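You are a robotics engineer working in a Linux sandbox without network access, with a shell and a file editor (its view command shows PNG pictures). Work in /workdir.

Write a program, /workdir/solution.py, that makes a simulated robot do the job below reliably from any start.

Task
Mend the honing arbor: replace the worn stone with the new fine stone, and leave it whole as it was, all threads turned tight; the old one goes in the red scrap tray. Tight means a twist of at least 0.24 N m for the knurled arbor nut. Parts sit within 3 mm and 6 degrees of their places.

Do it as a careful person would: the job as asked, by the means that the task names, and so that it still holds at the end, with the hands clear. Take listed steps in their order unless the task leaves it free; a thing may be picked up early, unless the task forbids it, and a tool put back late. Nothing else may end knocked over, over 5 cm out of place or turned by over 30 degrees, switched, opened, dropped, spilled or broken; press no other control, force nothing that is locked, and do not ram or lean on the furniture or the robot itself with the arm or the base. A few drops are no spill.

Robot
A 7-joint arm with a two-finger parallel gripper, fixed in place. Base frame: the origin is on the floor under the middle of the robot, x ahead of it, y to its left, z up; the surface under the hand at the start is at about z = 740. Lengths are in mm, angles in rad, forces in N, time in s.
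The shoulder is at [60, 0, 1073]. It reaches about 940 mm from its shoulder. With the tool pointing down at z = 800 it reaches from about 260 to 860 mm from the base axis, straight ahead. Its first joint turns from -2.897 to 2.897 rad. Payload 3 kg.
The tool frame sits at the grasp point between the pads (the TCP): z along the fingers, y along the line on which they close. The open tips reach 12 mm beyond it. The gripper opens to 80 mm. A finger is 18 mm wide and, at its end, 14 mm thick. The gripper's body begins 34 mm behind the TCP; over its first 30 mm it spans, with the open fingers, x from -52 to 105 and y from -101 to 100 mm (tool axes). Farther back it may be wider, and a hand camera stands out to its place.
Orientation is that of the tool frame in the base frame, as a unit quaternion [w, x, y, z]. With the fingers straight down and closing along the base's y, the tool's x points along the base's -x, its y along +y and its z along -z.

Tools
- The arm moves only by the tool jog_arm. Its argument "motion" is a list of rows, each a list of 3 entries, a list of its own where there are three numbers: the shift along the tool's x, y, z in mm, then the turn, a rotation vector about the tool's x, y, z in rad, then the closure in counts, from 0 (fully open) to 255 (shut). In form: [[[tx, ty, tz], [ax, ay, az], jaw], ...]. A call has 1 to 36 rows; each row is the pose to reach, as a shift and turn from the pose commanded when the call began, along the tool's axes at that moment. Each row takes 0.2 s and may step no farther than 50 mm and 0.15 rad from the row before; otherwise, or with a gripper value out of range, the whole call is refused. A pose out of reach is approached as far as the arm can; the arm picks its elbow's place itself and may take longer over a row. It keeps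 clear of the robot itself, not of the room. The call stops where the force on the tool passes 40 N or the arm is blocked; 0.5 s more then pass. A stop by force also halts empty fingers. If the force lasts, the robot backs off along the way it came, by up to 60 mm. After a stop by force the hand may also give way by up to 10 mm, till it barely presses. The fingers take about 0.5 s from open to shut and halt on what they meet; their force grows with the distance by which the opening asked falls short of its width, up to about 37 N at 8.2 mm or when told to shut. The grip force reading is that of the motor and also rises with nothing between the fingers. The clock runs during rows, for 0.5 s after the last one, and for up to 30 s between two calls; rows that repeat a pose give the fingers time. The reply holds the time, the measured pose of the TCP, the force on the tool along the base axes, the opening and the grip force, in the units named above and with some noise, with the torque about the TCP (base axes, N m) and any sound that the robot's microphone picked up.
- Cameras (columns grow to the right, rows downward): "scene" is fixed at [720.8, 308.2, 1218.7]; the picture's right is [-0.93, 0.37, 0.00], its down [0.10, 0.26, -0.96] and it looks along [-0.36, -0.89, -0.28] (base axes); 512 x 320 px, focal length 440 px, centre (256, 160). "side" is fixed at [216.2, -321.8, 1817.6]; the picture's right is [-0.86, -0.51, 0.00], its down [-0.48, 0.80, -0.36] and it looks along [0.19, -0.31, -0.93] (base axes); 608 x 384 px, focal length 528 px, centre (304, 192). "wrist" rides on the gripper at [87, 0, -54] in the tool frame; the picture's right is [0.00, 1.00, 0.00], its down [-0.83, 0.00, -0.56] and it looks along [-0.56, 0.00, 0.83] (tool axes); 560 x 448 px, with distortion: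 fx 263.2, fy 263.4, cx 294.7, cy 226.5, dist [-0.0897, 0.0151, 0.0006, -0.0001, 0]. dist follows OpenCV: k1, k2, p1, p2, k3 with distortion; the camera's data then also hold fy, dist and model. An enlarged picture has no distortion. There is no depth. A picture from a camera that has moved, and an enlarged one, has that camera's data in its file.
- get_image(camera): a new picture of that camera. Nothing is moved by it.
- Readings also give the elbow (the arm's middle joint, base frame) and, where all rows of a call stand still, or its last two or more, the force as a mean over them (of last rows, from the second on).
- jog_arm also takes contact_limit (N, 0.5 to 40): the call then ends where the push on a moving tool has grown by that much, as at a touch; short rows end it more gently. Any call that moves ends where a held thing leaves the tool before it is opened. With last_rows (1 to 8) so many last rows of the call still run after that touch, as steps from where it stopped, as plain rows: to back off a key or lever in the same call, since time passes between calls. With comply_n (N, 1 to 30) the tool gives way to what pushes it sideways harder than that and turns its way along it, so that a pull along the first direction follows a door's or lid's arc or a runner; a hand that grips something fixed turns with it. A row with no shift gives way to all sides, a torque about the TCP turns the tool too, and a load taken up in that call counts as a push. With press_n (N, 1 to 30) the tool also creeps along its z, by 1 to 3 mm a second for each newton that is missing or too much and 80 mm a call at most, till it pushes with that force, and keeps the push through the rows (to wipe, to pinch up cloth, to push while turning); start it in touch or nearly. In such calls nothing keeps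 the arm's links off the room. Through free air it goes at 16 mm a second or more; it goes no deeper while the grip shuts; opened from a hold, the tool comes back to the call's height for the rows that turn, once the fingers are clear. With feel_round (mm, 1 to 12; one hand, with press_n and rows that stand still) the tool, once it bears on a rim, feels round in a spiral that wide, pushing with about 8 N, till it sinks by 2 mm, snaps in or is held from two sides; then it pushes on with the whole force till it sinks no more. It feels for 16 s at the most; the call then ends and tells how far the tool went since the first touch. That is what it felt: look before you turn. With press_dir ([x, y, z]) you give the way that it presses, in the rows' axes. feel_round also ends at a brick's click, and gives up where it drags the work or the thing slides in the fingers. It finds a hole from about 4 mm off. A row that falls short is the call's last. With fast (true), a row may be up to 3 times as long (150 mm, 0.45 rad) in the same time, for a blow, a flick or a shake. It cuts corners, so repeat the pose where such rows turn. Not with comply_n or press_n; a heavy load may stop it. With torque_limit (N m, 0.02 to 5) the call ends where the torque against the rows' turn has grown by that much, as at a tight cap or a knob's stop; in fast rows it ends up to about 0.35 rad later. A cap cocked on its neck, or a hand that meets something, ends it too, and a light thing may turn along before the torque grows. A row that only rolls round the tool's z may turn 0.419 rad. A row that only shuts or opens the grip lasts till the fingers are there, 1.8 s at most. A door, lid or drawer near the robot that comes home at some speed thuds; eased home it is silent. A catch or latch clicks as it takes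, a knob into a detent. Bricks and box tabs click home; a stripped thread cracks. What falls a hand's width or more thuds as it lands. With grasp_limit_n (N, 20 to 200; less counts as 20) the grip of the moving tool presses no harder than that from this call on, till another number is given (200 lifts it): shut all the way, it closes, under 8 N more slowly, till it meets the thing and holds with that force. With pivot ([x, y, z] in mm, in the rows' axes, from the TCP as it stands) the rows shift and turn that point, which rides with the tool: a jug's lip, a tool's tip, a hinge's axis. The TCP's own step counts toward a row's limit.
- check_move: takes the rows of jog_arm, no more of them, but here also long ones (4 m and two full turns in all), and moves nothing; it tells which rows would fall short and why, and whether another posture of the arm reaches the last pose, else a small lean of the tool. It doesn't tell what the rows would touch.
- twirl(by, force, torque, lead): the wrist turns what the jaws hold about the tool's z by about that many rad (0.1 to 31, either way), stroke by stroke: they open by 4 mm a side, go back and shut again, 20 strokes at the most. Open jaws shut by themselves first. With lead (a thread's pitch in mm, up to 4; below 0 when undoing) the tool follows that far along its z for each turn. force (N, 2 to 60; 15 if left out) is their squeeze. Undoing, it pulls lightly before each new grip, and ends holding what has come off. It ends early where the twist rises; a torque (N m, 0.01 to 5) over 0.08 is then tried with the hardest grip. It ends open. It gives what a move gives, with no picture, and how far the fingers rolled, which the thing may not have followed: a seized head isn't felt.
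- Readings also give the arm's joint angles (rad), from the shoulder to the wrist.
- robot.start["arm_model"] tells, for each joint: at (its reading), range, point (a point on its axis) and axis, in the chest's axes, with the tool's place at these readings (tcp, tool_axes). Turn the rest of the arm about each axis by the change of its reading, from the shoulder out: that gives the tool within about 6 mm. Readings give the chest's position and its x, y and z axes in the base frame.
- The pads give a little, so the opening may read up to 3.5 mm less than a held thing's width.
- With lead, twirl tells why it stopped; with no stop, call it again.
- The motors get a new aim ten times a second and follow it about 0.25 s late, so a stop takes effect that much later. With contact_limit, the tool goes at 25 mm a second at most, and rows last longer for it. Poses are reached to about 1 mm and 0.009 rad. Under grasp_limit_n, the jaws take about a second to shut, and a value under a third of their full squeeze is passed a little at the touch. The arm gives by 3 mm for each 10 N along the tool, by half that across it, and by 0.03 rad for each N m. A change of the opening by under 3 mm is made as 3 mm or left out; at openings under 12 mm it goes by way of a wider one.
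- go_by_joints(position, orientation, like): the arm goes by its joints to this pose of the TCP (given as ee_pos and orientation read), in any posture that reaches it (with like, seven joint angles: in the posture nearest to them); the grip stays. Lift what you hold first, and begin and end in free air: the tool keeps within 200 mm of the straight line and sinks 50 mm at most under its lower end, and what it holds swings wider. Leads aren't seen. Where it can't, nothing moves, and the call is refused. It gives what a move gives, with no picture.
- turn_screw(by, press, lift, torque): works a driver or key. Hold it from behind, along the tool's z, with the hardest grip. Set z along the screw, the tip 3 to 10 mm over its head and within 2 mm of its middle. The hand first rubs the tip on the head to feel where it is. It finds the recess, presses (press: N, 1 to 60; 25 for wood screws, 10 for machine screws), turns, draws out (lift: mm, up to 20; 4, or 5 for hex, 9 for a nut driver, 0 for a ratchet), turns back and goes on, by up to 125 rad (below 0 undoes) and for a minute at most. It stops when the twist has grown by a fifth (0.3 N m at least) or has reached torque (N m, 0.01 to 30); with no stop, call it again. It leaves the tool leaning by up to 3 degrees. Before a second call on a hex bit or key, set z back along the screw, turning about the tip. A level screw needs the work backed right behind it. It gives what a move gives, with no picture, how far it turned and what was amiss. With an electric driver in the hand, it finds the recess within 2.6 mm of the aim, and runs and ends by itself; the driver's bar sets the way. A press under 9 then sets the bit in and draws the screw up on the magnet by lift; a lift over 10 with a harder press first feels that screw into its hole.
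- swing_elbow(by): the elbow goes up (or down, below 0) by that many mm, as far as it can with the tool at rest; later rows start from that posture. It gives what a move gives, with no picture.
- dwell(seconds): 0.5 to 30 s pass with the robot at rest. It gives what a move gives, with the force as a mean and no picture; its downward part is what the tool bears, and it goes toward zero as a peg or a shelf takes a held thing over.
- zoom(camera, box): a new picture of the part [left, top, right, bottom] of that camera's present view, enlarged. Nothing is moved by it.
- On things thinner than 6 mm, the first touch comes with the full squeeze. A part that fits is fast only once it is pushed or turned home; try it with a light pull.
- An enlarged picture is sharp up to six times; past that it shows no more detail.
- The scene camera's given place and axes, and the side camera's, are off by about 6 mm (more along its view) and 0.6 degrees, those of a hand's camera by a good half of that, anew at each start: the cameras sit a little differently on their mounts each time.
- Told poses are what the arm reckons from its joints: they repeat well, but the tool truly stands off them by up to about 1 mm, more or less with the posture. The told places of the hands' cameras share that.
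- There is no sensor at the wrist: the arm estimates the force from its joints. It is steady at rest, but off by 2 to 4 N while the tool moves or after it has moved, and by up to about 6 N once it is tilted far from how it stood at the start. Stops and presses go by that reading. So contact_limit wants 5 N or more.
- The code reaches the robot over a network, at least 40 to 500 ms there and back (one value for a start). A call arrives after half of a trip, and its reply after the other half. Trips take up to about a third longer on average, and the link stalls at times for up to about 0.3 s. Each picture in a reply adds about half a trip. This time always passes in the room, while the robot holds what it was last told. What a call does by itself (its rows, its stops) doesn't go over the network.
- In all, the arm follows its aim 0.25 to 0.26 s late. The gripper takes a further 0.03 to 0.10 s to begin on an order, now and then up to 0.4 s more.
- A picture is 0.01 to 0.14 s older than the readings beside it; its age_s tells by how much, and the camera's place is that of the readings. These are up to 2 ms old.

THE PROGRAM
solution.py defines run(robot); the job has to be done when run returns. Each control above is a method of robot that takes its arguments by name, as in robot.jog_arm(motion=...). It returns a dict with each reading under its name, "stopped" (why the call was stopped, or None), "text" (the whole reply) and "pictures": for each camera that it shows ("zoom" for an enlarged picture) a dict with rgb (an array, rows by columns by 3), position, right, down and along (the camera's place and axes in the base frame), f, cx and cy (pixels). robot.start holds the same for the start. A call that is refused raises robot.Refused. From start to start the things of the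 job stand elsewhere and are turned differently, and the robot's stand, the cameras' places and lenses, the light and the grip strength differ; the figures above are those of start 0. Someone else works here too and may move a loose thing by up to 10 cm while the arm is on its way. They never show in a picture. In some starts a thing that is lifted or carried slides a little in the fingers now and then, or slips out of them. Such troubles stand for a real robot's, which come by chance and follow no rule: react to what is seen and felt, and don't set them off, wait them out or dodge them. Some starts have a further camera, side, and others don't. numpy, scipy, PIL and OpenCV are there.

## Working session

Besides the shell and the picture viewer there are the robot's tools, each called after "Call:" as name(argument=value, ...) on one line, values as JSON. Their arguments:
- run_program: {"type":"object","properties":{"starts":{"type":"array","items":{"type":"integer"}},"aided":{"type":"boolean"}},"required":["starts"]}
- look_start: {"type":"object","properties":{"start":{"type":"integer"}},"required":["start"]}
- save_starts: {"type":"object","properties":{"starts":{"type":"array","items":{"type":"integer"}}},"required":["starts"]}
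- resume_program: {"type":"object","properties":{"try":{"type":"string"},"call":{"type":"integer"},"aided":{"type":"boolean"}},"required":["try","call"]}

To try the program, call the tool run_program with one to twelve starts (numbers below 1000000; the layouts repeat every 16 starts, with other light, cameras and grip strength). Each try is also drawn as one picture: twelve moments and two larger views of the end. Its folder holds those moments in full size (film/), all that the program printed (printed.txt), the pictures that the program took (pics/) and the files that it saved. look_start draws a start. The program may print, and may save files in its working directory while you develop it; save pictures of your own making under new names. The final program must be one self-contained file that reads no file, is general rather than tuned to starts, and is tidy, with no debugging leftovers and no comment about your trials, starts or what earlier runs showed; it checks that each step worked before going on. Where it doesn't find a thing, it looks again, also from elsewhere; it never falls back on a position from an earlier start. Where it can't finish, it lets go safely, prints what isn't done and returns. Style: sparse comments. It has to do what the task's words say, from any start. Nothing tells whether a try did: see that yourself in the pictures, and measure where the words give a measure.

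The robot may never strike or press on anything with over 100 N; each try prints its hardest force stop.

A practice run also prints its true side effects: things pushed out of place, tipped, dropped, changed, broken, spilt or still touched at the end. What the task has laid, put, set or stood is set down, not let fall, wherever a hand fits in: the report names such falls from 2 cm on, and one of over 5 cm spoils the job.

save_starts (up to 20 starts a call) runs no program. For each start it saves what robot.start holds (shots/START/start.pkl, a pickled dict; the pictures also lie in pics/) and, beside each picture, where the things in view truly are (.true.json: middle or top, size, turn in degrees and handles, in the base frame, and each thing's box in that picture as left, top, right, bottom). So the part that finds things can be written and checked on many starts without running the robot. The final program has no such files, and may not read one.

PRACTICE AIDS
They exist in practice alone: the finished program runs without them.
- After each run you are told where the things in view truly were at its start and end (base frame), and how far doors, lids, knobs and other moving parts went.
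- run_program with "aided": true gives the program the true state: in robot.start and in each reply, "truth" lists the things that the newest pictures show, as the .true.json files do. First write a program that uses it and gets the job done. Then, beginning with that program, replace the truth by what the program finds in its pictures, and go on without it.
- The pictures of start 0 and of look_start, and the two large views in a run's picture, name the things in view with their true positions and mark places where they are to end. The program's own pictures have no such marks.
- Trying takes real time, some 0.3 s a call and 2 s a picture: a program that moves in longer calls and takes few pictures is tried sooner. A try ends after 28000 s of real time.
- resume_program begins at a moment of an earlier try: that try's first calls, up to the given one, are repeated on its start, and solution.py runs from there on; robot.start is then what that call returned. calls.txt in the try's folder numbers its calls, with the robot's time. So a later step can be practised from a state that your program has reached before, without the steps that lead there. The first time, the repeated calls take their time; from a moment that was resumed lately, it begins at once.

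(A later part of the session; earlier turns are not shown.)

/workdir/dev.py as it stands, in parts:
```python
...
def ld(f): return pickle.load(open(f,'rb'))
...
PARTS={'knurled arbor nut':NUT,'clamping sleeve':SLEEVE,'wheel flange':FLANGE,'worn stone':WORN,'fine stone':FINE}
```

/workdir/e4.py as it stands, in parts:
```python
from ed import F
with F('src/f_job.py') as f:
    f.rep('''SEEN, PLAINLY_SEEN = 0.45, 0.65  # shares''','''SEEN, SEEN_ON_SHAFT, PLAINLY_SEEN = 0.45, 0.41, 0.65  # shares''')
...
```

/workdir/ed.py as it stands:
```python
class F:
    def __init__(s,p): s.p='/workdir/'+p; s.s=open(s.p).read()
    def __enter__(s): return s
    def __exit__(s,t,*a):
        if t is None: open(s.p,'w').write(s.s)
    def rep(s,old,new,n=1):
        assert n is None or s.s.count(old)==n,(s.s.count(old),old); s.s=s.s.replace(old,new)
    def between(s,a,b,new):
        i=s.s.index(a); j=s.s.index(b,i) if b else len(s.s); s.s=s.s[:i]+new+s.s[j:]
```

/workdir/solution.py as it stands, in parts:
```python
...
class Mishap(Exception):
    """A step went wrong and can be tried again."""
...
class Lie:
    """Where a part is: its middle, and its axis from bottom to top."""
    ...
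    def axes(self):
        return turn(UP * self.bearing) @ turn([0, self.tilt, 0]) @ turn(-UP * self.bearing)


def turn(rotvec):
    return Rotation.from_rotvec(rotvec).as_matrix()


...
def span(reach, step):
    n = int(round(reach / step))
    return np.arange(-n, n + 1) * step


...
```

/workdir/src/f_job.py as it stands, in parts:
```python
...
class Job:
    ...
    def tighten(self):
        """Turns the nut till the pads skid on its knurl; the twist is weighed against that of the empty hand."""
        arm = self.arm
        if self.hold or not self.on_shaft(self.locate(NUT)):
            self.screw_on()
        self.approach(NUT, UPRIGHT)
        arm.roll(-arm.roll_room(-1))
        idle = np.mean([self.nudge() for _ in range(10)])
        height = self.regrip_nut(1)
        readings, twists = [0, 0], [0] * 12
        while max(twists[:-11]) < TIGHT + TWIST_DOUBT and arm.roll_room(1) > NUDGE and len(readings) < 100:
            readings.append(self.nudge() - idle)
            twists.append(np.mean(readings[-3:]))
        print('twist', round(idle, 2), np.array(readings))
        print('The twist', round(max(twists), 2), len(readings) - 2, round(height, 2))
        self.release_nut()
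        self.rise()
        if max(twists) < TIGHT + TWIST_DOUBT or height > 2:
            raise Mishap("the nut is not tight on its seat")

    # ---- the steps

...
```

Call:
run_program(starts=[41,42,43,44,45,46,47,48,49,50,51,52], aided=true)

```text
start 41: the program ran to its end; ended at 682 s after 440 calls; force stops 0; side effects: none; picture: runs/042_start41/film.png
truly, at the start (base frame, mm): wheel flange middle [636.0, 424.0, 805.0], turned -45.0 degrees; coarse stone middle [636.0, 424.0, 820.0], turned -45.0 degrees; brass spacer ring middle [636.0, 424.0, 837.0], turned -45.0 degrees; fine stone middle [726.0, 475.0, 750.0], turned 40.0 degrees; wheel flange middle [636.0, 424.0, 869.0], turned -45.0 degrees; clamping sleeve middle [636.0, 424.0, 883.0], turned -45.0 degrees; knurled arbor nut middle [636.0, 424.0, 900.0], turned -45.0 degrees; worn stone middle [636.0, 424.0, 854.0], turned -45.0 degrees; red scrap tray inside top [544.0, 622.0, 744.0], turned -45.0 degrees
truly, at the end (base frame, mm): wheel flange middle [636.0, 424.0, 805.0], turned -47.0 degrees; coarse stone middle [636.0, 424.0, 820.0], turned -47.0 degrees; brass spacer ring middle [636.0, 424.0, 837.0], turned -48.0 degrees; fine stone middle [637.0, 424.0, 854.0], turned 35.0 degrees; wheel flange middle [636.0, 424.0, 869.0], turned -35.0 degrees; clamping sleeve middle [637.0, 424.0, 883.0], turned -65.0 degrees; knurled arbor nut middle [636.0, 424.0, 900.0], turned 101.0 degrees; worn stone middle [547.0, 623.0, 754.0], turned -134.0 degrees; red scrap tray inside top [544.0, 622.0, 744.0], turned -45.0 degrees; scrap tray middle [544.0, 622.0, 755.0], turned -45.0 degrees
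[435] The twist 0.6 22 0.29
[440] Done.

start 42: the program ran to its end; ended at 711 s after 436 calls; force stops 0; side effects: none; picture: runs/042_start42/film.png
truly, at the start (base frame, mm): wheel flange middle [353.0, -636.0, 805.0], turned -135.0 degrees; coarse stone middle [353.0, -636.0, 820.0], turned -135.0 degrees; brass spacer ring middle [353.0, -636.0, 837.0], turned -135.0 degrees; fine stone middle [222.0, -853.0, 750.0], turned -137.0 degrees; wheel flange middle [353.0, -636.0, 869.0], turned -135.0 degrees; clamping sleeve middle [353.0, -636.0, 883.0], turned -135.0 degrees; knurled arbor nut middle [353.0, -636.0, 900.0], turned -135.0 degrees; worn stone middle [353.0, -636.0, 854.0], turned -135.0 degrees; red scrap tray inside top [551.0, -545.0, 744.0], turned -135.0 degrees
truly, at the end (base frame, mm): wheel flange middle [353.0, -637.0, 805.0], turned -137.0 degrees; coarse stone middle [353.0, -637.0, 820.0], turned -137.0 degrees; brass spacer ring middle [353.0, -637.0, 837.0], turned -138.0 degrees; fine stone middle [354.0, -637.0, 854.0], turned -143.0 degrees; wheel flange middle [354.0, -637.0, 869.0], turned 176.0 degrees; clamping sleeve middle [353.0, -637.0, 883.0], turned -171.0 degrees; knurled arbor nut middle [353.0, -636.0, 900.0], turned -20.0 degrees; worn stone middle [554.0, -545.0, 754.0], turned -162.0 degrees; red scrap tray inside top [551.0, -545.0, 744.0], turned -135.0 degrees; leaflet middle [531.0, -852.0, 873.0], turned -140.0 degrees; scrap tray middle [551.0, -545.0, 755.0], turned -135.0 degrees
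[431] The twist 0.63 43 0.12
[436] Done.

start 43: the program ran to its end; ended at 820 s after 458 calls; force stops 0; side effects: none; picture: runs/042_start43/film.png
truly, at the start (base frame, mm): wheel flange middle [353.0, -636.0, 805.0], turned -135.0 degrees; coarse stone middle [353.0, -636.0, 820.0], turned -135.0 degrees; brass spacer ring middle [353.0, -636.0, 837.0], turned -135.0 degrees; fine stone middle [238.0, -680.0, 750.0], turned -82.0 degrees; wheel flange middle [353.0, -636.0, 869.0], turned -135.0 degrees; clamping sleeve middle [353.0, -636.0, 883.0], turned -135.0 degrees; knurled arbor nut middle [353.0, -636.0, 900.0], turned -135.0 degrees; worn stone middle [353.0, -636.0, 854.0], turned -135.0 degrees; red scrap tray inside top [551.0, -545.0, 744.0], turned -135.0 degrees
truly, at the end (base frame, mm): wheel flange middle [353.0, -637.0, 805.0], turned -138.0 degrees; coarse stone middle [353.0, -637.0, 820.0], turned -138.0 degrees; brass spacer ring middle [353.0, -637.0, 837.0], turned -139.0 degrees; fine stone middle [353.0, -636.0, 854.0], turned -39.0 degrees; wheel flange middle [353.0, -637.0, 869.0], turned -142.0 degrees; clamping sleeve middle [354.0, -636.0, 883.0], turned 173.0 degrees; knurled arbor nut middle [353.0, -636.0, 900.0], turned -37.0 degrees; worn stone middle [553.0, -546.0, 754.0], turned 167.0 degrees; red scrap tray inside top [551.0, -545.0, 744.0], turned -135.0 degrees; scrap tray middle [551.0, -545.0, 755.0], turned -135.0 degrees; leaflet middle [521.0, -963.0, 873.0], turned -127.0 degrees
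[228] Trying again, since the fine stone slipped out of the fingers.
[453] The twist 0.52 53 0.65
[458] Done.

start 44: the program ran to its end; ended at 685 s after 414 calls; force stops 0; side effects: none; picture: runs/042_start44/film.png
truly, at the start (base frame, mm): wheel flange middle [700.0, -100.0, 805.0], turned -90.0 degrees; coarse stone middle [700.0, -100.0, 820.0], turned -90.0 degrees; brass spacer ring middle [700.0, -100.0, 837.0], turned -90.0 degrees; fine stone middle [805.0, -236.0, 750.0], turned 126.0 degrees; wheel flange middle [700.0, -100.0, 869.0], turned -90.0 degrees; clamping sleeve middle [700.0, -100.0, 883.0], turned -90.0 degrees; knurled arbor nut middle [700.0, -100.0, 900.0], turned -90.0 degrees; worn stone middle [700.0, -100.0, 854.0], turned -90.0 degrees; red scrap tray inside top [775.0, 105.0, 744.0], turned -90.0 degrees
truly, at the end (base frame, mm): wheel flange middle [700.0, -100.0, 805.0], turned -92.0 degrees; coarse stone middle [700.0, -100.0, 820.0], turned -92.0 degrees; brass spacer ring middle [700.0, -100.0, 837.0], turned -93.0 degrees; fine stone middle [700.0, -100.0, 854.0], turned 131.0 degrees; wheel flange middle [700.0, -100.0, 869.0], turned -95.0 degrees; clamping sleeve middle [700.0, -100.0, 883.0], turned -97.0 degrees; knurled arbor nut middle [700.0, -100.0, 900.0], turned 57.0 degrees; worn stone middle [777.0, 105.0, 754.0], turned -132.0 degrees; red scrap tray inside top [775.0, 105.0, 744.0], turned -90.0 degrees; scrap tray middle [775.0, 105.0, 755.0], turned -90.0 degrees; leaflet middle [1026.0, -158.0, 873.0], turned -104.0 degrees
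[409] The twist 0.57 17 -0.16
[414] Done.

start 45: the program ran to its end; ended at 743 s after 424 calls; force stops 0; side effects: none; picture: runs/042_start45/film.png
truly, at the start (base frame, mm): wheel flange middle [700.0, -100.0, 805.0], turned -90.0 degrees; coarse stone middle [700.0, -100.0, 820.0], turned -90.0 degrees; brass spacer ring middle [700.0, -100.0, 837.0], turned -90.0 degrees; fine stone middle [799.0, -142.0, 750.0], turned -116.0 degrees; wheel flange middle [700.0, -100.0, 869.0], turned -90.0 degrees; clamping sleeve middle [700.0, -100.0, 883.0], turned -90.0 degrees; knurled arbor nut middle [700.0, -100.0, 900.0], turned -90.0 degrees; worn stone middle [700.0, -100.0, 854.0], turned -90.0 degrees; red scrap tray inside top [775.0, 105.0, 744.0], turned -90.0 degrees
truly, at the end (base frame, mm): wheel flange middle [700.0, -100.0, 805.0], turned -92.0 degrees; coarse stone middle [700.0, -100.0, 820.0], turned -92.0 degrees; brass spacer ring middle [700.0, -100.0, 837.0], turned -93.0 degrees; fine stone middle [700.0, -100.0, 854.0], turned -149.0 degrees; wheel flange middle [700.0, -100.0, 869.0], turned -95.0 degrees; clamping sleeve middle [700.0, -100.0, 883.0], turned -96.0 degrees; knurled arbor nut middle [700.0, -100.0, 900.0], turned 18.0 degrees; worn stone middle [776.0, 105.0, 754.0], turned -133.0 degrees; red scrap tray inside top [775.0, 105.0, 744.0], turned -90.0 degrees; leaflet middle [984.0, -141.0, 873.0], turned -88.0 degrees; scrap tray middle [775.0, 105.0, 755.0], turned -90.0 degrees
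[419] The twist 0.51 30 0.22
[424] Done.

start 46: the program ran to its end; ended at 705 s after 421 calls; force stops 0; side effects: none; picture: runs/042_start46/film.png
truly, at the start (base frame, mm): wheel flange middle [636.0, 424.0, 805.0], turned -45.0 degrees; coarse stone middle [636.0, 424.0, 820.0], turned -45.0 degrees; brass spacer ring middle [636.0, 424.0, 837.0], turned -45.0 degrees; fine stone middle [823.0, 451.0, 750.0], turned 117.0 degrees; wheel flange middle [636.0, 424.0, 869.0], turned -45.0 degrees; clamping sleeve middle [636.0, 424.0, 883.0], turned -45.0 degrees; knurled arbor nut middle [636.0, 424.0, 900.0], turned -45.0 degrees; worn stone middle [636.0, 424.0, 854.0], turned -45.0 degrees; red scrap tray inside top [544.0, 622.0, 744.0], turned -45.0 degrees
truly, at the end (base frame, mm): wheel flange middle [637.0, 424.0, 805.0], turned -47.0 degrees; coarse stone middle [637.0, 424.0, 820.0], turned -47.0 degrees; brass spacer ring middle [637.0, 424.0, 837.0], turned -48.0 degrees; fine stone middle [636.0, 424.0, 854.0], turned 119.0 degrees; wheel flange middle [636.0, 424.0, 869.0], turned -49.0 degrees; clamping sleeve middle [637.0, 425.0, 883.0], turned -35.0 degrees; knurled arbor nut middle [636.0, 424.0, 900.0], turned 37.0 degrees; worn stone middle [546.0, 624.0, 754.0], turned -104.0 degrees; red scrap tray inside top [544.0, 622.0, 744.0], turned -45.0 degrees; scrap tray middle [544.0, 622.0, 755.0], turned -45.0 degrees; leaflet middle [897.0, 677.0, 873.0], turned -37.0 degrees
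[416] The twist 0.69 23 0.41
[421] Done.

start 47: the program ran to its end; ended at 670 s after 460 calls; force stops 0; side effects: none; picture: runs/042_start47/film.png
truly, at the start (base frame, mm): wheel flange middle [750.0, -100.0, 805.0], turned -90.0 degrees; coarse stone middle [750.0, -100.0, 820.0], turned -90.0 degrees; brass spacer ring middle [750.0, -100.0, 837.0], turned -90.0 degrees; fine stone middle [845.0, -152.0, 750.0], turned -60.0 degrees; wheel flange middle [750.0, -100.0, 869.0], turned -90.0 degrees; clamping sleeve middle [750.0, -100.0, 883.0], turned -90.0 degrees; knurled arbor nut middle [750.0, -100.0, 900.0], turned -90.0 degrees; worn stone middle [750.0, -100.0, 854.0], turned -90.0 degrees; red scrap tray inside top [825.0, 105.0, 744.0], turned -90.0 degrees
truly, at the end (base frame, mm): wheel flange middle [750.0, -100.0, 805.0], turned -92.0 degrees; coarse stone middle [750.0, -100.0, 820.0], turned -92.0 degrees; brass spacer ring middle [750.0, -100.0, 837.0], turned -93.0 degrees; fine stone middle [750.0, -100.0, 854.0], turned -118.0 degrees; wheel flange middle [750.0, -100.0, 869.0], turned -139.0 degrees; clamping sleeve middle [750.0, -100.0, 883.0], turned -96.0 degrees; knurled arbor nut middle [750.0, -100.0, 900.0], turned 35.0 degrees; worn stone middle [826.0, 105.0, 754.0], turned 45.0 degrees; red scrap tray inside top [825.0, 105.0, 744.0], turned -90.0 degrees; scrap tray middle [825.0, 105.0, 755.0], turned -90.0 degrees; leaflet middle [1065.0, -112.0, 873.0], turned -100.0 degrees
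[327] Trying again, since the nut slipped out of the fingers.
[455] The twist 0.55 28 0.32
[460] Done.

start 48: the program ran to its end; ended at 819 s after 526 calls; force stops 0; side effects: none; picture: runs/042_start48/film.png
truly, at the start (base frame, mm): wheel flange middle [354.0, -636.0, 805.0], turned -135.0 degrees; coarse stone middle [354.0, -636.0, 820.0], turned -135.0 degrees; brass spacer ring middle [354.0, -636.0, 837.0], turned -135.0 degrees; fine stone middle [459.0, -704.0, 750.0], turned 122.0 degrees; wheel flange middle [354.0, -636.0, 869.0], turned -135.0 degrees; clamping sleeve middle [354.0, -636.0, 883.0], turned -135.0 degrees; knurled arbor nut middle [354.0, -636.0, 900.0], turned -135.0 degrees; worn stone middle [354.0, -636.0, 854.0], turned -135.0 degrees; red scrap tray inside top [552.0, -544.0, 744.0], turned -135.0 degrees
truly, at the end (base frame, mm): wheel flange middle [353.0, -637.0, 805.0], turned -137.0 degrees; coarse stone middle [353.0, -637.0, 820.0], turned -137.0 degrees; brass spacer ring middle [353.0, -637.0, 837.0], turned -138.0 degrees; fine stone middle [354.0, -637.0, 854.0], turned 107.0 degrees; wheel flange middle [354.0, -636.0, 869.0], turned 110.0 degrees; clamping sleeve middle [353.0, -637.0, 883.0], turned -138.0 degrees; knurled arbor nut middle [354.0, -636.0, 900.0], turned -45.0 degrees; worn stone middle [552.0, -545.0, 754.0], turned 95.0 degrees; red scrap tray inside top [552.0, -544.0, 744.0], turned -135.0 degrees; leaflet middle [588.0, -827.0, 873.0], turned -127.0 degrees; scrap tray middle [552.0, -544.0, 755.0], turned -135.0 degrees
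[204] Trying again, since the worn stone slipped out of the fingers.
[268] Trying again, since the fine stone slipped out of the fingers.
[310] Trying again, since the fine stone slipped out of the fingers.
[350] Trying again, since the flange slipped out of the fingers.
[521] The twist 0.54 28 0.42
[526] Done.

start 49: the program ran to its end; ended at 636 s after 419 calls; force stops 0; side effects: none; picture: runs/042_start49/film.png
truly, at the start (base frame, mm): wheel flange middle [636.0, 424.0, 805.0], turned -45.0 degrees; coarse stone middle [636.0, 424.0, 820.0], turned -45.0 degrees; brass spacer ring middle [636.0, 424.0, 837.0], turned -45.0 degrees; fine stone middle [781.0, 376.0, 750.0], turned -109.0 degrees; wheel flange middle [636.0, 424.0, 869.0], turned -45.0 degrees; clamping sleeve middle [636.0, 424.0, 883.0], turned -45.0 degrees; knurled arbor nut middle [636.0, 424.0, 900.0], turned -45.0 degrees; worn stone middle [636.0, 424.0, 854.0], turned -45.0 degrees; red scrap tray inside top [544.0, 622.0, 744.0], turned -45.0 degrees
truly, at the end (base frame, mm): wheel flange middle [636.0, 424.0, 805.0], turned -48.0 degrees; coarse stone middle [636.0, 424.0, 820.0], turned -48.0 degrees; brass spacer ring middle [636.0, 424.0, 837.0], turned -49.0 degrees; fine stone middle [636.0, 424.0, 854.0], turned -105.0 degrees; wheel flange middle [636.0, 424.0, 869.0], turned -47.0 degrees; clamping sleeve middle [637.0, 424.0, 883.0], turned -132.0 degrees; knurled arbor nut middle [636.0, 424.0, 900.0], turned 33.0 degrees; worn stone middle [545.0, 622.0, 754.0], turned 90.0 degrees; red scrap tray inside top [544.0, 622.0, 744.0], turned -45.0 degrees; scrap tray middle [544.0, 622.0, 755.0], turned -45.0 degrees; leaflet middle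 [819.0, 734.0, 873.0], turned -37.0 degrees
[124] Trying again, since the sleeve slipped out of the fingers.
[414] The twist 0.55 30 0.19
[419] Done.

start 50: the program ran to its end; ended at 799 s after 420 calls; force stops 0; side effects: none; picture: runs/042_start50/film.png
truly, at the start (base frame, mm): wheel flange middle [495.0, 566.0, 805.0], turned -45.0 degrees; coarse stone middle [495.0, 566.0, 820.0], turned -45.0 degrees; brass spacer ring middle [495.0, 566.0, 837.0], turned -45.0 degrees; fine stone middle [594.0, 648.0, 750.0], turned 111.0 degrees; wheel flange middle [495.0, 566.0, 869.0], turned -45.0 degrees; clamping sleeve middle [495.0, 566.0, 883.0], turned -45.0 degrees; knurled arbor nut middle [495.0, 566.0, 900.0], turned -45.0 degrees; worn stone middle [495.0, 566.0, 854.0], turned -45.0 degrees; red scrap tray inside top [403.0, 764.0, 744.0], turned -45.0 degrees
truly, at the end (base frame, mm): wheel flange middle [495.0, 566.0, 805.0], turned -47.0 degrees; coarse stone middle [495.0, 566.0, 820.0], turned -47.0 degrees; brass spacer ring middle [495.0, 566.0, 837.0], turned -48.0 degrees; fine stone middle [495.0, 566.0, 854.0], turned 113.0 degrees; wheel flange middle [495.0, 566.0, 869.0], turned -49.0 degrees; clamping sleeve middle [495.0, 566.0, 883.0], turned -51.0 degrees; knurled arbor nut middle [495.0, 566.0, 900.0], turned 73.0 degrees; worn stone middle [395.0, 757.0, 754.0], turned 119.0 degrees; red scrap tray inside top [403.0, 764.0, 744.0], turned -45.0 degrees; scrap tray middle [403.0, 764.0, 755.0], turned -45.0 degrees; leaflet middle [782.0, 754.0, 873.0], turned -34.0 degrees
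[415] The twist 0.56 27 0.01
[420] Done.

start 51: the program ran to its end; ended at 817 s after 489 calls; force stops 0; side effects: none; picture: runs/042_start51/film.png
truly, at the start (base frame, mm): wheel flange middle [636.0, 424.0, 805.0], turned -45.0 degrees; coarse stone middle [636.0, 424.0, 820.0], turned -45.0 degrees; brass spacer ring middle [636.0, 424.0, 837.0], turned -45.0 degrees; fine stone middle [504.0, 436.0, 750.0], turned -127.0 degrees; wheel flange middle [636.0, 424.0, 869.0], turned -45.0 degrees; clamping sleeve middle [636.0, 424.0, 883.0], turned -45.0 degrees; knurled arbor nut middle [636.0, 424.0, 900.0], turned -45.0 degrees; worn stone middle [636.0, 424.0, 854.0], turned -45.0 degrees; red scrap tray inside top [544.0, 622.0, 744.0], turned -45.0 degrees
truly, at the end (base frame, mm): coarse stone middle [636.0, 424.0, 820.0], turned -47.0 degrees; brass spacer ring middle [636.0, 424.0, 837.0], turned -48.0 degrees; fine stone middle [636.0, 425.0, 854.0], turned 11.0 degrees; wheel flange middle [637.0, 424.0, 869.0], turned -50.0 degrees; clamping sleeve middle [637.0, 424.0, 883.0], turned -69.0 degrees; knurled arbor nut middle [636.0, 424.0, 900.0], turned 43.0 degrees; worn stone middle [545.0, 623.0, 754.0], turned 165.0 degrees; red scrap tray inside top [544.0, 622.0, 744.0], turned -45.0 degrees; scrap tray middle [544.0, 622.0, 755.0], turned -45.0 degrees; leaflet middle [788.0, 760.0, 873.0], turned -58.0 degrees
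[110] Trying again, since the nut slipped out of the fingers.
[484] The twist 0.47 42 0.8
[489] Done.

start 52: the program ran to its end; ended at 697 s after 452 calls; force stops 0; side effects: none; picture: runs/042_start52/film.png
truly, at the start (base frame, mm): coarse stone middle [636.0, 495.0, 820.0], turned -45.0 degrees; brass spacer ring middle [636.0, 495.0, 837.0], turned -45.0 degrees; fine stone middle [716.0, 373.0, 750.0], turned 100.0 degrees; wheel flange middle [636.0, 495.0, 869.0], turned -45.0 degrees; clamping sleeve middle [636.0, 495.0, 883.0], turned -45.0 degrees; knurled arbor nut middle [636.0, 495.0, 900.0], turned -45.0 degrees; worn stone middle [636.0, 495.0, 854.0], turned -45.0 degrees; red scrap tray inside top [544.0, 693.0, 744.0], turned -45.0 degrees
truly, at the end (base frame, mm): coarse stone middle [636.0, 495.0, 820.0], turned -46.0 degrees; fine stone middle [637.0, 495.0, 854.0], turned 108.0 degrees; wheel flange middle [637.0, 495.0, 869.0], turned -107.0 degrees; clamping sleeve middle [636.0, 495.0, 883.0], turned -48.0 degrees; knurled arbor nut middle [636.0, 495.0, 900.0], turned -159.0 degrees; worn stone middle [538.0, 683.0, 754.0], turned 166.0 degrees; red scrap tray inside top [544.0, 693.0, 744.0], turned -45.0 degrees; scrap tray middle [544.0, 693.0, 755.0], turned -45.0 degrees; leaflet middle [795.0, 788.0, 873.0], turned -32.0 degrees
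[185] Trying again, since the worn stone slipped out of the fingers.
[324] Trying again, since the nut slipped out of the fingers.
[447] The twist 0.43 15 -0.08
[452] Done.
```

```bash
cd /workdir && cat > t32.py <<'E'
from dev import *
for d in sorted(glob.glob('runs/0[2-9]*')):
    try: N=open(d+'/notes.txt').read()
    except: continue
    if 'slipped' not in N or int(d[5:8])<int(sys.argv[1]): continue
    L=ld(d+'/log.pkl'); T={}
    for n,kw,o in L:
        for t in o.get('truth') or []:
            if t['name'] in PARTS and t['centre'][2]!=805: T.setdefault(t['name'],[]).append(t['tilt'])
    print(d[5:],{PARTS[k].name:(max(v),v[-1]) for k,v in T.items() if max(v)>8})
E
python3 t32.py 20
```

```text
025_start10 {'worn stone': (45, 0)}
025_start12 {}
025_start2 {'worn stone': (45, 0)}
027_start14 {'worn stone': (45, 0)}
029_start17 {'worn stone': (46, 0)}
029_start19 {}
029_start27 {'worn stone': (99, 0)}
032_start24 {'worn stone': (45, 0)}
032_start26 {'worn stone': (45, 0)}
041_start28 {}
041_start39 {'worn stone': (45, 0)}
042_start43 {}
042_start47 {'worn stone': (45, 0)}
042_start48 {'worn stone': (45, 0)}
042_start49 {'worn stone': (45, 0)}
042_start51 {'worn stone': (45, 0)}
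042_start52 {}
```

```bash
cd /workdir && cat > build.sh <<'E'
cd /workdir
if [ "$1" = final ]; then cat src/*.py | grep -v "^ *print('" > solution.py; else cat src/*.py devlog.py > solution.py; fi
python3 -m py_compile solution.py; wc -l solution.py
E
sh build.sh final; grep -n "print(" solution.py; awk 'length>120' solution.py; python3 -m pyflakes solution.py 2>&1 | head; python3 - <<'E'
import ast,re
s=open('/workdir/solution.py').read(); t=ast.parse(s)
for n in ast.walk(t):
    if isinstance(n,(ast.FunctionDef,ast.ClassDef)) and len(re.findall(r'\b'+n.name+r'\b',s))<2: print('unused',n.name)
    if isinstance(n,ast.FunctionDef):
        st={x.id for x in ast.walk(n) if isinstance(x,ast.Name) and isinstance(x.ctx,ast.Store)}|{a.arg for a in n.args.args}; ld={x.id for x in ast.walk(n) if isinstance(x,ast.Name) and isinstance(x.ctx,ast.Load)}
        if st-ld-{'_','self'}: print(n.name,st-ld)
for n in t.body:
    if isinstance(n,ast.Assign):
        for x in ast.walk(n.targets[0]):
            if isinstance(x,ast.Name) and len(re.findall(r'\b'+x.id+r'\b',s))<2: print('unused',x.id)
E
```

```text
1581 solution.py
1548:                    print(f"Trying again, since {mishaps[-1]}.")
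1576:            print(f"Stopped, since {trouble}. Not done: {'; '.join(step[0] for step in steps)}.")
1581:    print("Done.")
        guesses = [Lie(was.centre, turn(arm.axes[:, 1] * tilt) @ was.axis) for tilt in sorted(span(0.36, 0.09), key=abs)]
python3.13: No module named pyflakes
ring_scores {'score'}
```

Call:
run_program(starts=[400,401,402,403,404,405,406,407,408,409,410,411])

```text
start 400: the program ran to its end; ended at 756 s after 425 calls; force stops 0; side effects: none; picture: runs/043_start400/film.png
truly, at the start (base frame, mm): wheel flange middle [354.0, -636.0, 805.0], turned -135.0 degrees; coarse stone middle [354.0, -636.0, 820.0], turned -135.0 degrees; brass spacer ring middle [354.0, -636.0, 837.0], turned -135.0 degrees; fine stone middle [459.0, -704.0, 750.0], turned 122.0 degrees; wheel flange middle [354.0, -636.0, 869.0], turned -135.0 degrees; clamping sleeve middle [354.0, -636.0, 883.0], turned -135.0 degrees; knurled arbor nut middle [354.0, -636.0, 900.0], turned -135.0 degrees; worn stone middle [354.0, -636.0, 854.0], turned -135.0 degrees; red scrap tray inside top [552.0, -544.0, 744.0], turned -135.0 degrees
truly, at the end (base frame, mm): wheel flange middle [354.0, -636.0, 805.0], turned -137.0 degrees; coarse stone middle [354.0, -636.0, 820.0], turned -137.0 degrees; brass spacer ring middle [354.0, -636.0, 837.0], turned -138.0 degrees; fine stone middle [354.0, -637.0, 854.0], turned 114.0 degrees; wheel flange middle [354.0, -636.0, 869.0], turned -154.0 degrees; clamping sleeve middle [354.0, -636.0, 883.0], turned -140.0 degrees; knurled arbor nut middle [354.0, -636.0, 900.0], turned -19.0 degrees; worn stone middle [555.0, -546.0, 754.0], turned 18.0 degrees; red scrap tray inside top [552.0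, -544.0, 744.0], turned -135.0 degrees; leaflet middle [588.0, -827.0, 873.0], turned -127.0 degrees; scrap tray middle [552.0, -544.0, 755.0], turned -135.0 degrees
Done.

start 401: the program ran to its end; ended at 640 s after 424 calls; force stops 0; side effects: none; picture: runs/043_start401/film.png
truly, at the start (base frame, mm): wheel flange middle [636.0, 424.0, 805.0], turned -45.0 degrees; coarse stone middle [636.0, 424.0, 820.0], turned -45.0 degrees; brass spacer ring middle [636.0, 424.0, 837.0], turned -45.0 degrees; fine stone middle [781.0, 376.0, 750.0], turned -109.0 degrees; wheel flange middle [636.0, 424.0, 869.0], turned -45.0 degrees; clamping sleeve middle [636.0, 424.0, 883.0], turned -45.0 degrees; knurled arbor nut middle [636.0, 424.0, 900.0], turned -45.0 degrees; worn stone middle [636.0, 424.0, 854.0], turned -45.0 degrees; red scrap tray inside top [544.0, 622.0, 744.0], turned -45.0 degrees
truly, at the end (base frame, mm): wheel flange middle [636.0, 424.0, 805.0], turned -47.0 degrees; coarse stone middle [636.0, 424.0, 820.0], turned -47.0 degrees; brass spacer ring middle [636.0, 424.0, 837.0], turned -48.0 degrees; fine stone middle [636.0, 424.0, 854.0], turned -104.0 degrees; wheel flange middle [636.0, 424.0, 869.0], turned -49.0 degrees; clamping sleeve middle [637.0, 424.0, 883.0], turned -83.0 degrees; knurled arbor nut middle [636.0, 424.0, 900.0], turned 46.0 degrees; worn stone middle [546.0, 624.0, 754.0], turned 90.0 degrees; red scrap tray inside top [544.0, 622.0, 744.0], turned -45.0 degrees; scrap tray middle [544.0, 622.0, 755.0], turned -45.0 degrees; leaflet middle [819.0, 734.0, 873.0], turned -37.0 degrees
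Done.

start 402: the program ran to its end; ended at 796 s after 439 calls; force stops 0; side effects: none; picture: runs/043_start402/film.png
truly, at the start (base frame, mm): wheel flange middle [495.0, 566.0, 805.0], turned -45.0 degrees; coarse stone middle [495.0, 566.0, 820.0], turned -45.0 degrees; brass spacer ring middle [495.0, 566.0, 837.0], turned -45.0 degrees; fine stone middle [594.0, 648.0, 750.0], turned 111.0 degrees; wheel flange middle [495.0, 566.0, 869.0], turned -45.0 degrees; clamping sleeve middle [495.0, 566.0, 883.0], turned -45.0 degrees; knurled arbor nut middle [495.0, 566.0, 900.0], turned -45.0 degrees; worn stone middle [495.0, 566.0, 854.0], turned -45.0 degrees; red scrap tray inside top [403.0, 764.0, 744.0], turned -45.0 degrees
truly, at the end (base frame, mm): wheel flange middle [495.0, 566.0, 805.0], turned -48.0 degrees; coarse stone middle [495.0, 566.0, 820.0], turned -48.0 degrees; brass spacer ring middle [495.0, 566.0, 837.0], turned -49.0 degrees; fine stone middle [495.0, 566.0, 854.0], turned 112.0 degrees; wheel flange middle [495.0, 566.0, 869.0], turned -51.0 degrees; clamping sleeve middle [495.0, 566.0, 883.0], turned -52.0 degrees; knurled arbor nut middle [495.0, 566.0, 900.0], turned 70.0 degrees; worn stone middle [396.0, 756.0, 754.0], turned 104.0 degrees; red scrap tray inside top [403.0, 764.0, 744.0], turned -45.0 degrees; scrap tray middle [403.0, 764.0, 755.0], turned -45.0 degrees; leaflet middle [782.0, 754.0, 873.0], turned -34.0 degrees
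Done.

start 403: the program ran to its end; ended at 649 s after 430 calls; force stops 0; side effects: none; picture: runs/043_start403/film.png
truly, at the start (base frame, mm): wheel flange middle [636.0, 424.0, 805.0], turned -45.0 degrees; coarse stone middle [636.0, 424.0, 820.0], turned -45.0 degrees; brass spacer ring middle [636.0, 424.0, 837.0], turned -45.0 degrees; fine stone middle [504.0, 436.0, 750.0], turned -127.0 degrees; wheel flange middle [636.0, 424.0, 869.0], turned -45.0 degrees; clamping sleeve middle [636.0, 424.0, 883.0], turned -45.0 degrees; knurled arbor nut middle [636.0, 424.0, 900.0], turned -45.0 degrees; worn stone middle [636.0, 424.0, 854.0], turned -45.0 degrees; red scrap tray inside top [544.0, 622.0, 744.0], turned -45.0 degrees
truly, at the end (base frame, mm): wheel flange middle [636.0, 424.0, 805.0], turned -47.0 degrees; coarse stone middle [636.0, 424.0, 820.0], turned -47.0 degrees; brass spacer ring middle [636.0, 424.0, 837.0], turned -48.0 degrees; fine stone middle [637.0, 424.0, 854.0], turned -137.0 degrees; wheel flange middle [637.0, 424.0, 869.0], turned -121.0 degrees; clamping sleeve middle [637.0, 424.0, 883.0], turned -50.0 degrees; knurled arbor nut middle [636.0, 424.0, 900.0], turned 45.0 degrees; worn stone middle [546.0, 625.0, 754.0], turned 91.0 degrees; red scrap tray inside top [544.0, 622.0, 744.0], turned -45.0 degrees; scrap tray middle [544.0, 622.0, 755.0], turned -45.0 degrees; leaflet middle [788.0, 760.0, 873.0], turned -58.0 degrees
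Trying again, since the fingers met something over the flange.
Done.

start 404: the program ran to its end; ended at 661 s after 406 calls; force stops 0; side effects: none; picture: runs/043_start404/film.png
truly, at the start (base frame, mm): wheel flange middle [636.0, 495.0, 805.0], turned -45.0 degrees; coarse stone middle [636.0, 495.0, 820.0], turned -45.0 degrees; brass spacer ring middle [636.0, 495.0, 837.0], turned -45.0 degrees; fine stone middle [716.0, 373.0, 750.0], turned 100.0 degrees; wheel flange middle [636.0, 495.0, 869.0], turned -45.0 degrees; clamping sleeve middle [636.0, 495.0, 883.0], turned -45.0 degrees; knurled arbor nut middle [636.0, 495.0, 900.0], turned -45.0 degrees; worn stone middle [636.0, 495.0, 854.0], turned -45.0 degrees; red scrap tray inside top [544.0, 693.0, 744.0], turned -45.0 degrees
truly, at the end (base frame, mm): wheel flange middle [636.0, 495.0, 805.0], turned -47.0 degrees; coarse stone middle [636.0, 495.0, 820.0], turned -47.0 degrees; brass spacer ring middle [636.0, 495.0, 837.0], turned -48.0 degrees; fine stone middle [637.0, 495.0, 854.0], turned 104.0 degrees; wheel flange middle [636.0, 495.0, 869.0], turned -109.0 degrees; clamping sleeve middle [636.0, 495.0, 883.0], turned -6.0 degrees; knurled arbor nut middle [636.0, 495.0, 900.0], turned 99.0 degrees; worn stone middle [536.0, 687.0, 754.0], turned -5.0 degrees; red scrap tray inside top [542.0, 697.0, 744.0], turned -46.0 degrees; scrap tray middle [542.0, 697.0, 755.0], turned -46.0 degrees; leaflet middle [795.0, 788.0, 873.0], turned -32.0 degrees
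Done.

start 405: the program ran to its end; ended at 676 s after 451 calls; force stops 0; side effects: none; picture: runs/043_start405/film.png
truly, at the start (base frame, mm): wheel flange middle [200.0, 700.0, 805.0], turned 0.0 degrees; coarse stone middle [200.0, 700.0, 820.0], turned 0.0 degrees; brass spacer ring middle [200.0, 700.0, 837.0], turned 0.0 degrees; fine stone middle [336.0, 643.0, 750.0], turned -33.0 degrees; wheel flange middle [200.0, 700.0, 869.0], turned 0.0 degrees; clamping sleeve middle [200.0, 700.0, 883.0], turned 0.0 degrees; knurled arbor nut middle [200.0, 700.0, 900.0], turned 0.0 degrees; worn stone middle [200.0, 700.0, 854.0], turned 0.0 degrees; red scrap tray inside top [-5.0, 775.0, 744.0], turned 0.0 degrees
truly, at the end (base frame, mm): wheel flange middle [200.0, 700.0, 805.0], turned -5.0 degrees; coarse stone middle [200.0, 700.0, 820.0], turned -5.0 degrees; brass spacer ring middle [200.0, 700.0, 837.0], turned -6.0 degrees; fine stone middle [200.0, 700.0, 854.0], turned -28.0 degrees; wheel flange middle [200.0, 700.0, 869.0], turned -8.0 degrees; clamping sleeve middle [200.0, 700.0, 883.0], turned -27.0 degrees; knurled arbor nut middle [200.0, 700.0, 900.0], turned 50.0 degrees; worn stone middle [-4.0, 776.0, 754.0], turned -149.0 degrees; red scrap tray inside top [-5.0, 775.0, 744.0], turned 0.0 degrees; scrap tray middle [-5.0, 775.0, 755.0], turned 0.0 degrees; leaflet middle [273.0, 1008.0, 873.0], turned 0.0 degrees
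Done.

start 406: the program ran to its end; ended at 828 s after 448 calls; force stops 0; side effects: none; picture: runs/043_start406/film.png
truly, at the start (base frame, mm): wheel flange middle [495.0, 566.0, 805.0], turned -45.0 degrees; coarse stone middle [495.0, 566.0, 820.0], turned -45.0 degrees; brass spacer ring middle [495.0, 566.0, 837.0], turned -45.0 degrees; fine stone middle [495.0, 420.0, 750.0], turned 148.0 degrees; wheel flange middle [495.0, 566.0, 869.0], turned -45.0 degrees; clamping sleeve middle [495.0, 566.0, 883.0], turned -45.0 degrees; knurled arbor nut middle [495.0, 566.0, 900.0], turned -45.0 degrees; worn stone middle [495.0, 566.0, 854.0], turned -45.0 degrees; red scrap tray inside top [403.0, 764.0, 744.0], turned -45.0 degrees
truly, at the end (base frame, mm): wheel flange middle [495.0, 566.0, 805.0], turned -47.0 degrees; coarse stone middle [495.0, 566.0, 820.0], turned -47.0 degrees; brass spacer ring middle [495.0, 566.0, 837.0], turned -48.0 degrees; fine stone middle [495.0, 565.0, 854.0], turned 33.0 degrees; wheel flange middle [495.0, 566.0, 869.0], turned -35.0 degrees; clamping sleeve middle [495.0, 566.0, 883.0], turned -37.0 degrees; knurled arbor nut middle [495.0, 566.0, 900.0], turned 60.0 degrees; worn stone middle [394.0, 756.0, 754.0], turned -62.0 degrees; red scrap tray inside top [403.0, 764.0, 744.0], turned -45.0 degrees; scrap tray middle [403.0, 764.0, 755.0], turned -45.0 degrees; leaflet middle [715.0, 788.0, 873.0], turned -56.0 degrees
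Done.

start 407: the program ran to its end; ended at 725 s after 433 calls; force stops 0; side effects: none; picture: runs/043_start407/film.png
truly, at the start (base frame, mm): wheel flange middle [750.0, -100.0, 805.0], turned -90.0 degrees; coarse stone middle [750.0, -100.0, 820.0], turned -90.0 degrees; brass spacer ring middle [750.0, -100.0, 837.0], turned -90.0 degrees; fine stone middle [652.0, -98.0, 750.0], turned -88.0 degrees; wheel flange middle [750.0, -100.0, 869.0], turned -90.0 degrees; clamping sleeve middle [750.0, -100.0, 883.0], turned -90.0 degrees; knurled arbor nut middle [750.0, -100.0, 900.0], turned -90.0 degrees; worn stone middle [750.0, -100.0, 854.0], turned -90.0 degrees; red scrap tray inside top [825.0, 105.0, 744.0], turned -90.0 degrees
truly, at the end (base frame, mm): wheel flange middle [750.0, -100.0, 805.0], turned -92.0 degrees; coarse stone middle [750.0, -100.0, 820.0], turned -92.0 degrees; brass spacer ring middle [750.0, -100.0, 837.0], turned -93.0 degrees; fine stone middle [750.0, -100.0, 854.0], turned -76.0 degrees; wheel flange middle [750.0, -100.0, 869.0], turned -89.0 degrees; clamping sleeve middle [750.0, -100.0, 883.0], turned -155.0 degrees; knurled arbor nut middle [750.0, -100.0, 900.0], turned 36.0 degrees; worn stone middle [826.0, 104.0, 754.0], turned -112.0 degrees; red scrap tray inside top [825.0, 105.0, 744.0], turned -90.0 degrees; scrap tray middle [825.0, 105.0, 755.0], turned -90.0 degrees; leaflet middle [1119.0, -149.0, 873.0], turned -99.0 degrees
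Trying again, since the nut slipped out of the fingers.
Trying again, since the worn stone slipped out of the fingers.
Done.

start 408: the program ran to its end; ended at 644 s after 438 calls; force stops 0; side effects: none; picture: runs/043_start408/film.png
truly, at the start (base frame, mm): wheel flange middle [200.0, 700.0, 805.0], turned 0.0 degrees; coarse stone middle [200.0, 700.0, 820.0], turned 0.0 degrees; brass spacer ring middle [200.0, 700.0, 837.0], turned 0.0 degrees; fine stone middle [264.0, 544.0, 750.0], turned -118.0 degrees; wheel flange middle [200.0, 700.0, 869.0], turned 0.0 degrees; clamping sleeve middle [200.0, 700.0, 883.0], turned 0.0 degrees; knurled arbor nut middle [200.0, 700.0, 900.0], turned 0.0 degrees; worn stone middle [200.0, 700.0, 854.0], turned 0.0 degrees; red scrap tray inside top [-5.0, 775.0, 744.0], turned 0.0 degrees
truly, at the end (base frame, mm): wheel flange middle [200.0, 700.0, 805.0], turned -2.0 degrees; coarse stone middle [200.0, 700.0, 820.0], turned -2.0 degrees; brass spacer ring middle [200.0, 700.0, 837.0], turned -3.0 degrees; fine stone middle [200.0, 700.0, 854.0], turned 42.0 degrees; wheel flange middle [200.0, 700.0, 869.0], turned -66.0 degrees; clamping sleeve middle [200.0, 700.0, 883.0], turned -6.0 degrees; knurled arbor nut middle [200.0, 700.0, 900.0], turned 113.0 degrees; worn stone middle [-6.0, 776.0, 754.0], turned -164.0 degrees; red scrap tray inside top [-5.0, 775.0, 744.0], turned 0.0 degrees; scrap tray middle [-5.0, 775.0, 755.0], turned 0.0 degrees; leaflet middle [259.0, 1009.0, 873.0], turned -10.0 degrees
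Done.

start 409: the program ran to its end; ended at 655 s after 452 calls; force stops 0; side effects: none; picture: runs/043_start409/film.png
truly, at the start (base frame, mm): wheel flange middle [636.0, 424.0, 805.0], turned -45.0 degrees; coarse stone middle [636.0, 424.0, 820.0], turned -45.0 degrees; brass spacer ring middle [636.0, 424.0, 837.0], turned -45.0 degrees; fine stone middle [726.0, 475.0, 750.0], turned 40.0 degrees; wheel flange middle [636.0, 424.0, 869.0], turned -45.0 degrees; clamping sleeve middle [636.0, 424.0, 883.0], turned -45.0 degrees; knurled arbor nut middle [636.0, 424.0, 900.0], turned -45.0 degrees; worn stone middle [636.0, 424.0, 854.0], turned -45.0 degrees; red scrap tray inside top [544.0, 622.0, 744.0], turned -45.0 degrees
truly, at the end (base frame, mm): wheel flange middle [637.0, 424.0, 805.0], turned -48.0 degrees; coarse stone middle [637.0, 424.0, 820.0], turned -48.0 degrees; brass spacer ring middle [637.0, 424.0, 837.0], turned -49.0 degrees; fine stone middle [637.0, 424.0, 854.0], turned 46.0 degrees; wheel flange middle [637.0, 424.0, 869.0], turned -8.0 degrees; clamping sleeve middle [637.0, 424.0, 883.0], turned -52.0 degrees; knurled arbor nut middle [636.0, 424.0, 900.0], turned 35.0 degrees; worn stone middle [547.0, 624.0, 754.0], turned -109.0 degrees; red scrap tray inside top [544.0, 622.0, 744.0], turned -45.0 degrees; scrap tray middle [544.0, 622.0, 755.0], turned -45.0 degrees
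Trying again, since the flange slipped out of the fingers.
Done.

start 410: the program ran to its end; ended at 600 s after 412 calls; force stops 0; side effects: none; picture: runs/043_start410/film.png
truly, at the start (base frame, mm): wheel flange middle [353.0, -636.0, 805.0], turned -135.0 degrees; coarse stone middle [353.0, -636.0, 820.0], turned -135.0 degrees; brass spacer ring middle [353.0, -636.0, 837.0], turned -135.0 degrees; fine stone middle [222.0, -853.0, 750.0], turned -137.0 degrees; wheel flange middle [353.0, -636.0, 869.0], turned -135.0 degrees; clamping sleeve middle [353.0, -636.0, 883.0], turned -135.0 degrees; knurled arbor nut middle [353.0, -636.0, 900.0], turned -135.0 degrees; worn stone middle [353.0, -636.0, 854.0], turned -135.0 degrees; red scrap tray inside top [551.0, -545.0, 744.0], turned -135.0 degrees
truly, at the end (base frame, mm): wheel flange middle [353.0, -636.0, 805.0], turned -137.0 degrees; coarse stone middle [353.0, -636.0, 820.0], turned -137.0 degrees; brass spacer ring middle [353.0, -636.0, 837.0], turned -138.0 degrees; fine stone middle [353.0, -637.0, 854.0], turned -96.0 degrees; wheel flange middle [354.0, -636.0, 869.0], turned 146.0 degrees; clamping sleeve middle [353.0, -637.0, 883.0], turned 160.0 degrees; knurled arbor nut middle [353.0, -636.0, 900.0], turned -80.0 degrees; worn stone middle [552.0, -547.0, 754.0], turned 2.0 degrees; red scrap tray inside top [551.0, -545.0, 744.0], turned -135.0 degrees; leaflet middle [531.0, -852.0, 873.0], turned -140.0 degrees; scrap tray middle [551.0, -545.0, 755.0], turned -135.0 degrees
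Done.

start 411: the program ran to its end; ended at 673 s after 404 calls; force stops 0; side effects: none; picture: runs/043_start411/film.png
truly, at the start (base frame, mm): wheel flange middle [353.0, -636.0, 805.0], turned -135.0 degrees; coarse stone middle [353.0, -636.0, 820.0], turned -135.0 degrees; brass spacer ring middle [353.0, -636.0, 837.0], turned -135.0 degrees; fine stone middle [238.0, -680.0, 750.0], turned -82.0 degrees; wheel flange middle [353.0, -636.0, 869.0], turned -135.0 degrees; clamping sleeve middle [353.0, -636.0, 883.0], turned -135.0 degrees; knurled arbor nut middle [353.0, -636.0, 900.0], turned -135.0 degrees; worn stone middle [353.0, -636.0, 854.0], turned -135.0 degrees; red scrap tray inside top [551.0, -545.0, 744.0], turned -135.0 degrees
truly, at the end (base frame, mm): wheel flange middle [353.0, -636.0, 805.0], turned -136.0 degrees; coarse stone middle [353.0, -636.0, 820.0], turned -136.0 degrees; brass spacer ring middle [353.0, -636.0, 837.0], turned -137.0 degrees; fine stone middle [353.0, -636.0, 854.0], turned -77.0 degrees; wheel flange middle [353.0, -636.0, 869.0], turned -145.0 degrees; clamping sleeve middle [354.0, -636.0, 883.0], turned 178.0 degrees; knurled arbor nut middle [353.0, -636.0, 900.0], turned -20.0 degrees; worn stone middle [554.0, -545.0, 754.0], turned 167.0 degrees; red scrap tray inside top [551.0, -545.0, 744.0], turned -135.0 degrees; scrap tray middle [551.0, -545.0, 755.0], turned -135.0 degrees; leaflet middle [521.0, -963.0, 873.0], turned -127.0 degrees
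Trying again, since the flange slipped out of the fingers.
Done.
```

```bash
cd /workdir && cp solution.py final_v1.py && cat > e5.py <<'E'
from ed import F
with F('src/f_job.py') as f:
    f.rep('''            raise Mishap("the nut is not tight on its seat")
''','''            raise Mishap("the nut is not tight on its seat")
        print(f"The nut took a twist of {max(twists):.2f} N m.")
''')
    f.rep("print('The twist',","print('the twist',")
    f.rep('''        guesses = [Lie(was.centre, turn(arm.axes[:, 1] * tilt) @ was.axis) for tilt in sorted(span(0.36, 0.09), key=abs)]
''','''        tilts = sorted(span(0.36, 0.09), key=abs)
        guesses = [Lie(was.centre, turn(arm.axes[:, 1] * tilt) @ was.axis) for tilt in tilts]
''')
E
python3 e5.py; sed -i "s/'The twist'/'the twist'/" stats.py; sh build.sh
```

```text
1651 solution.py
```

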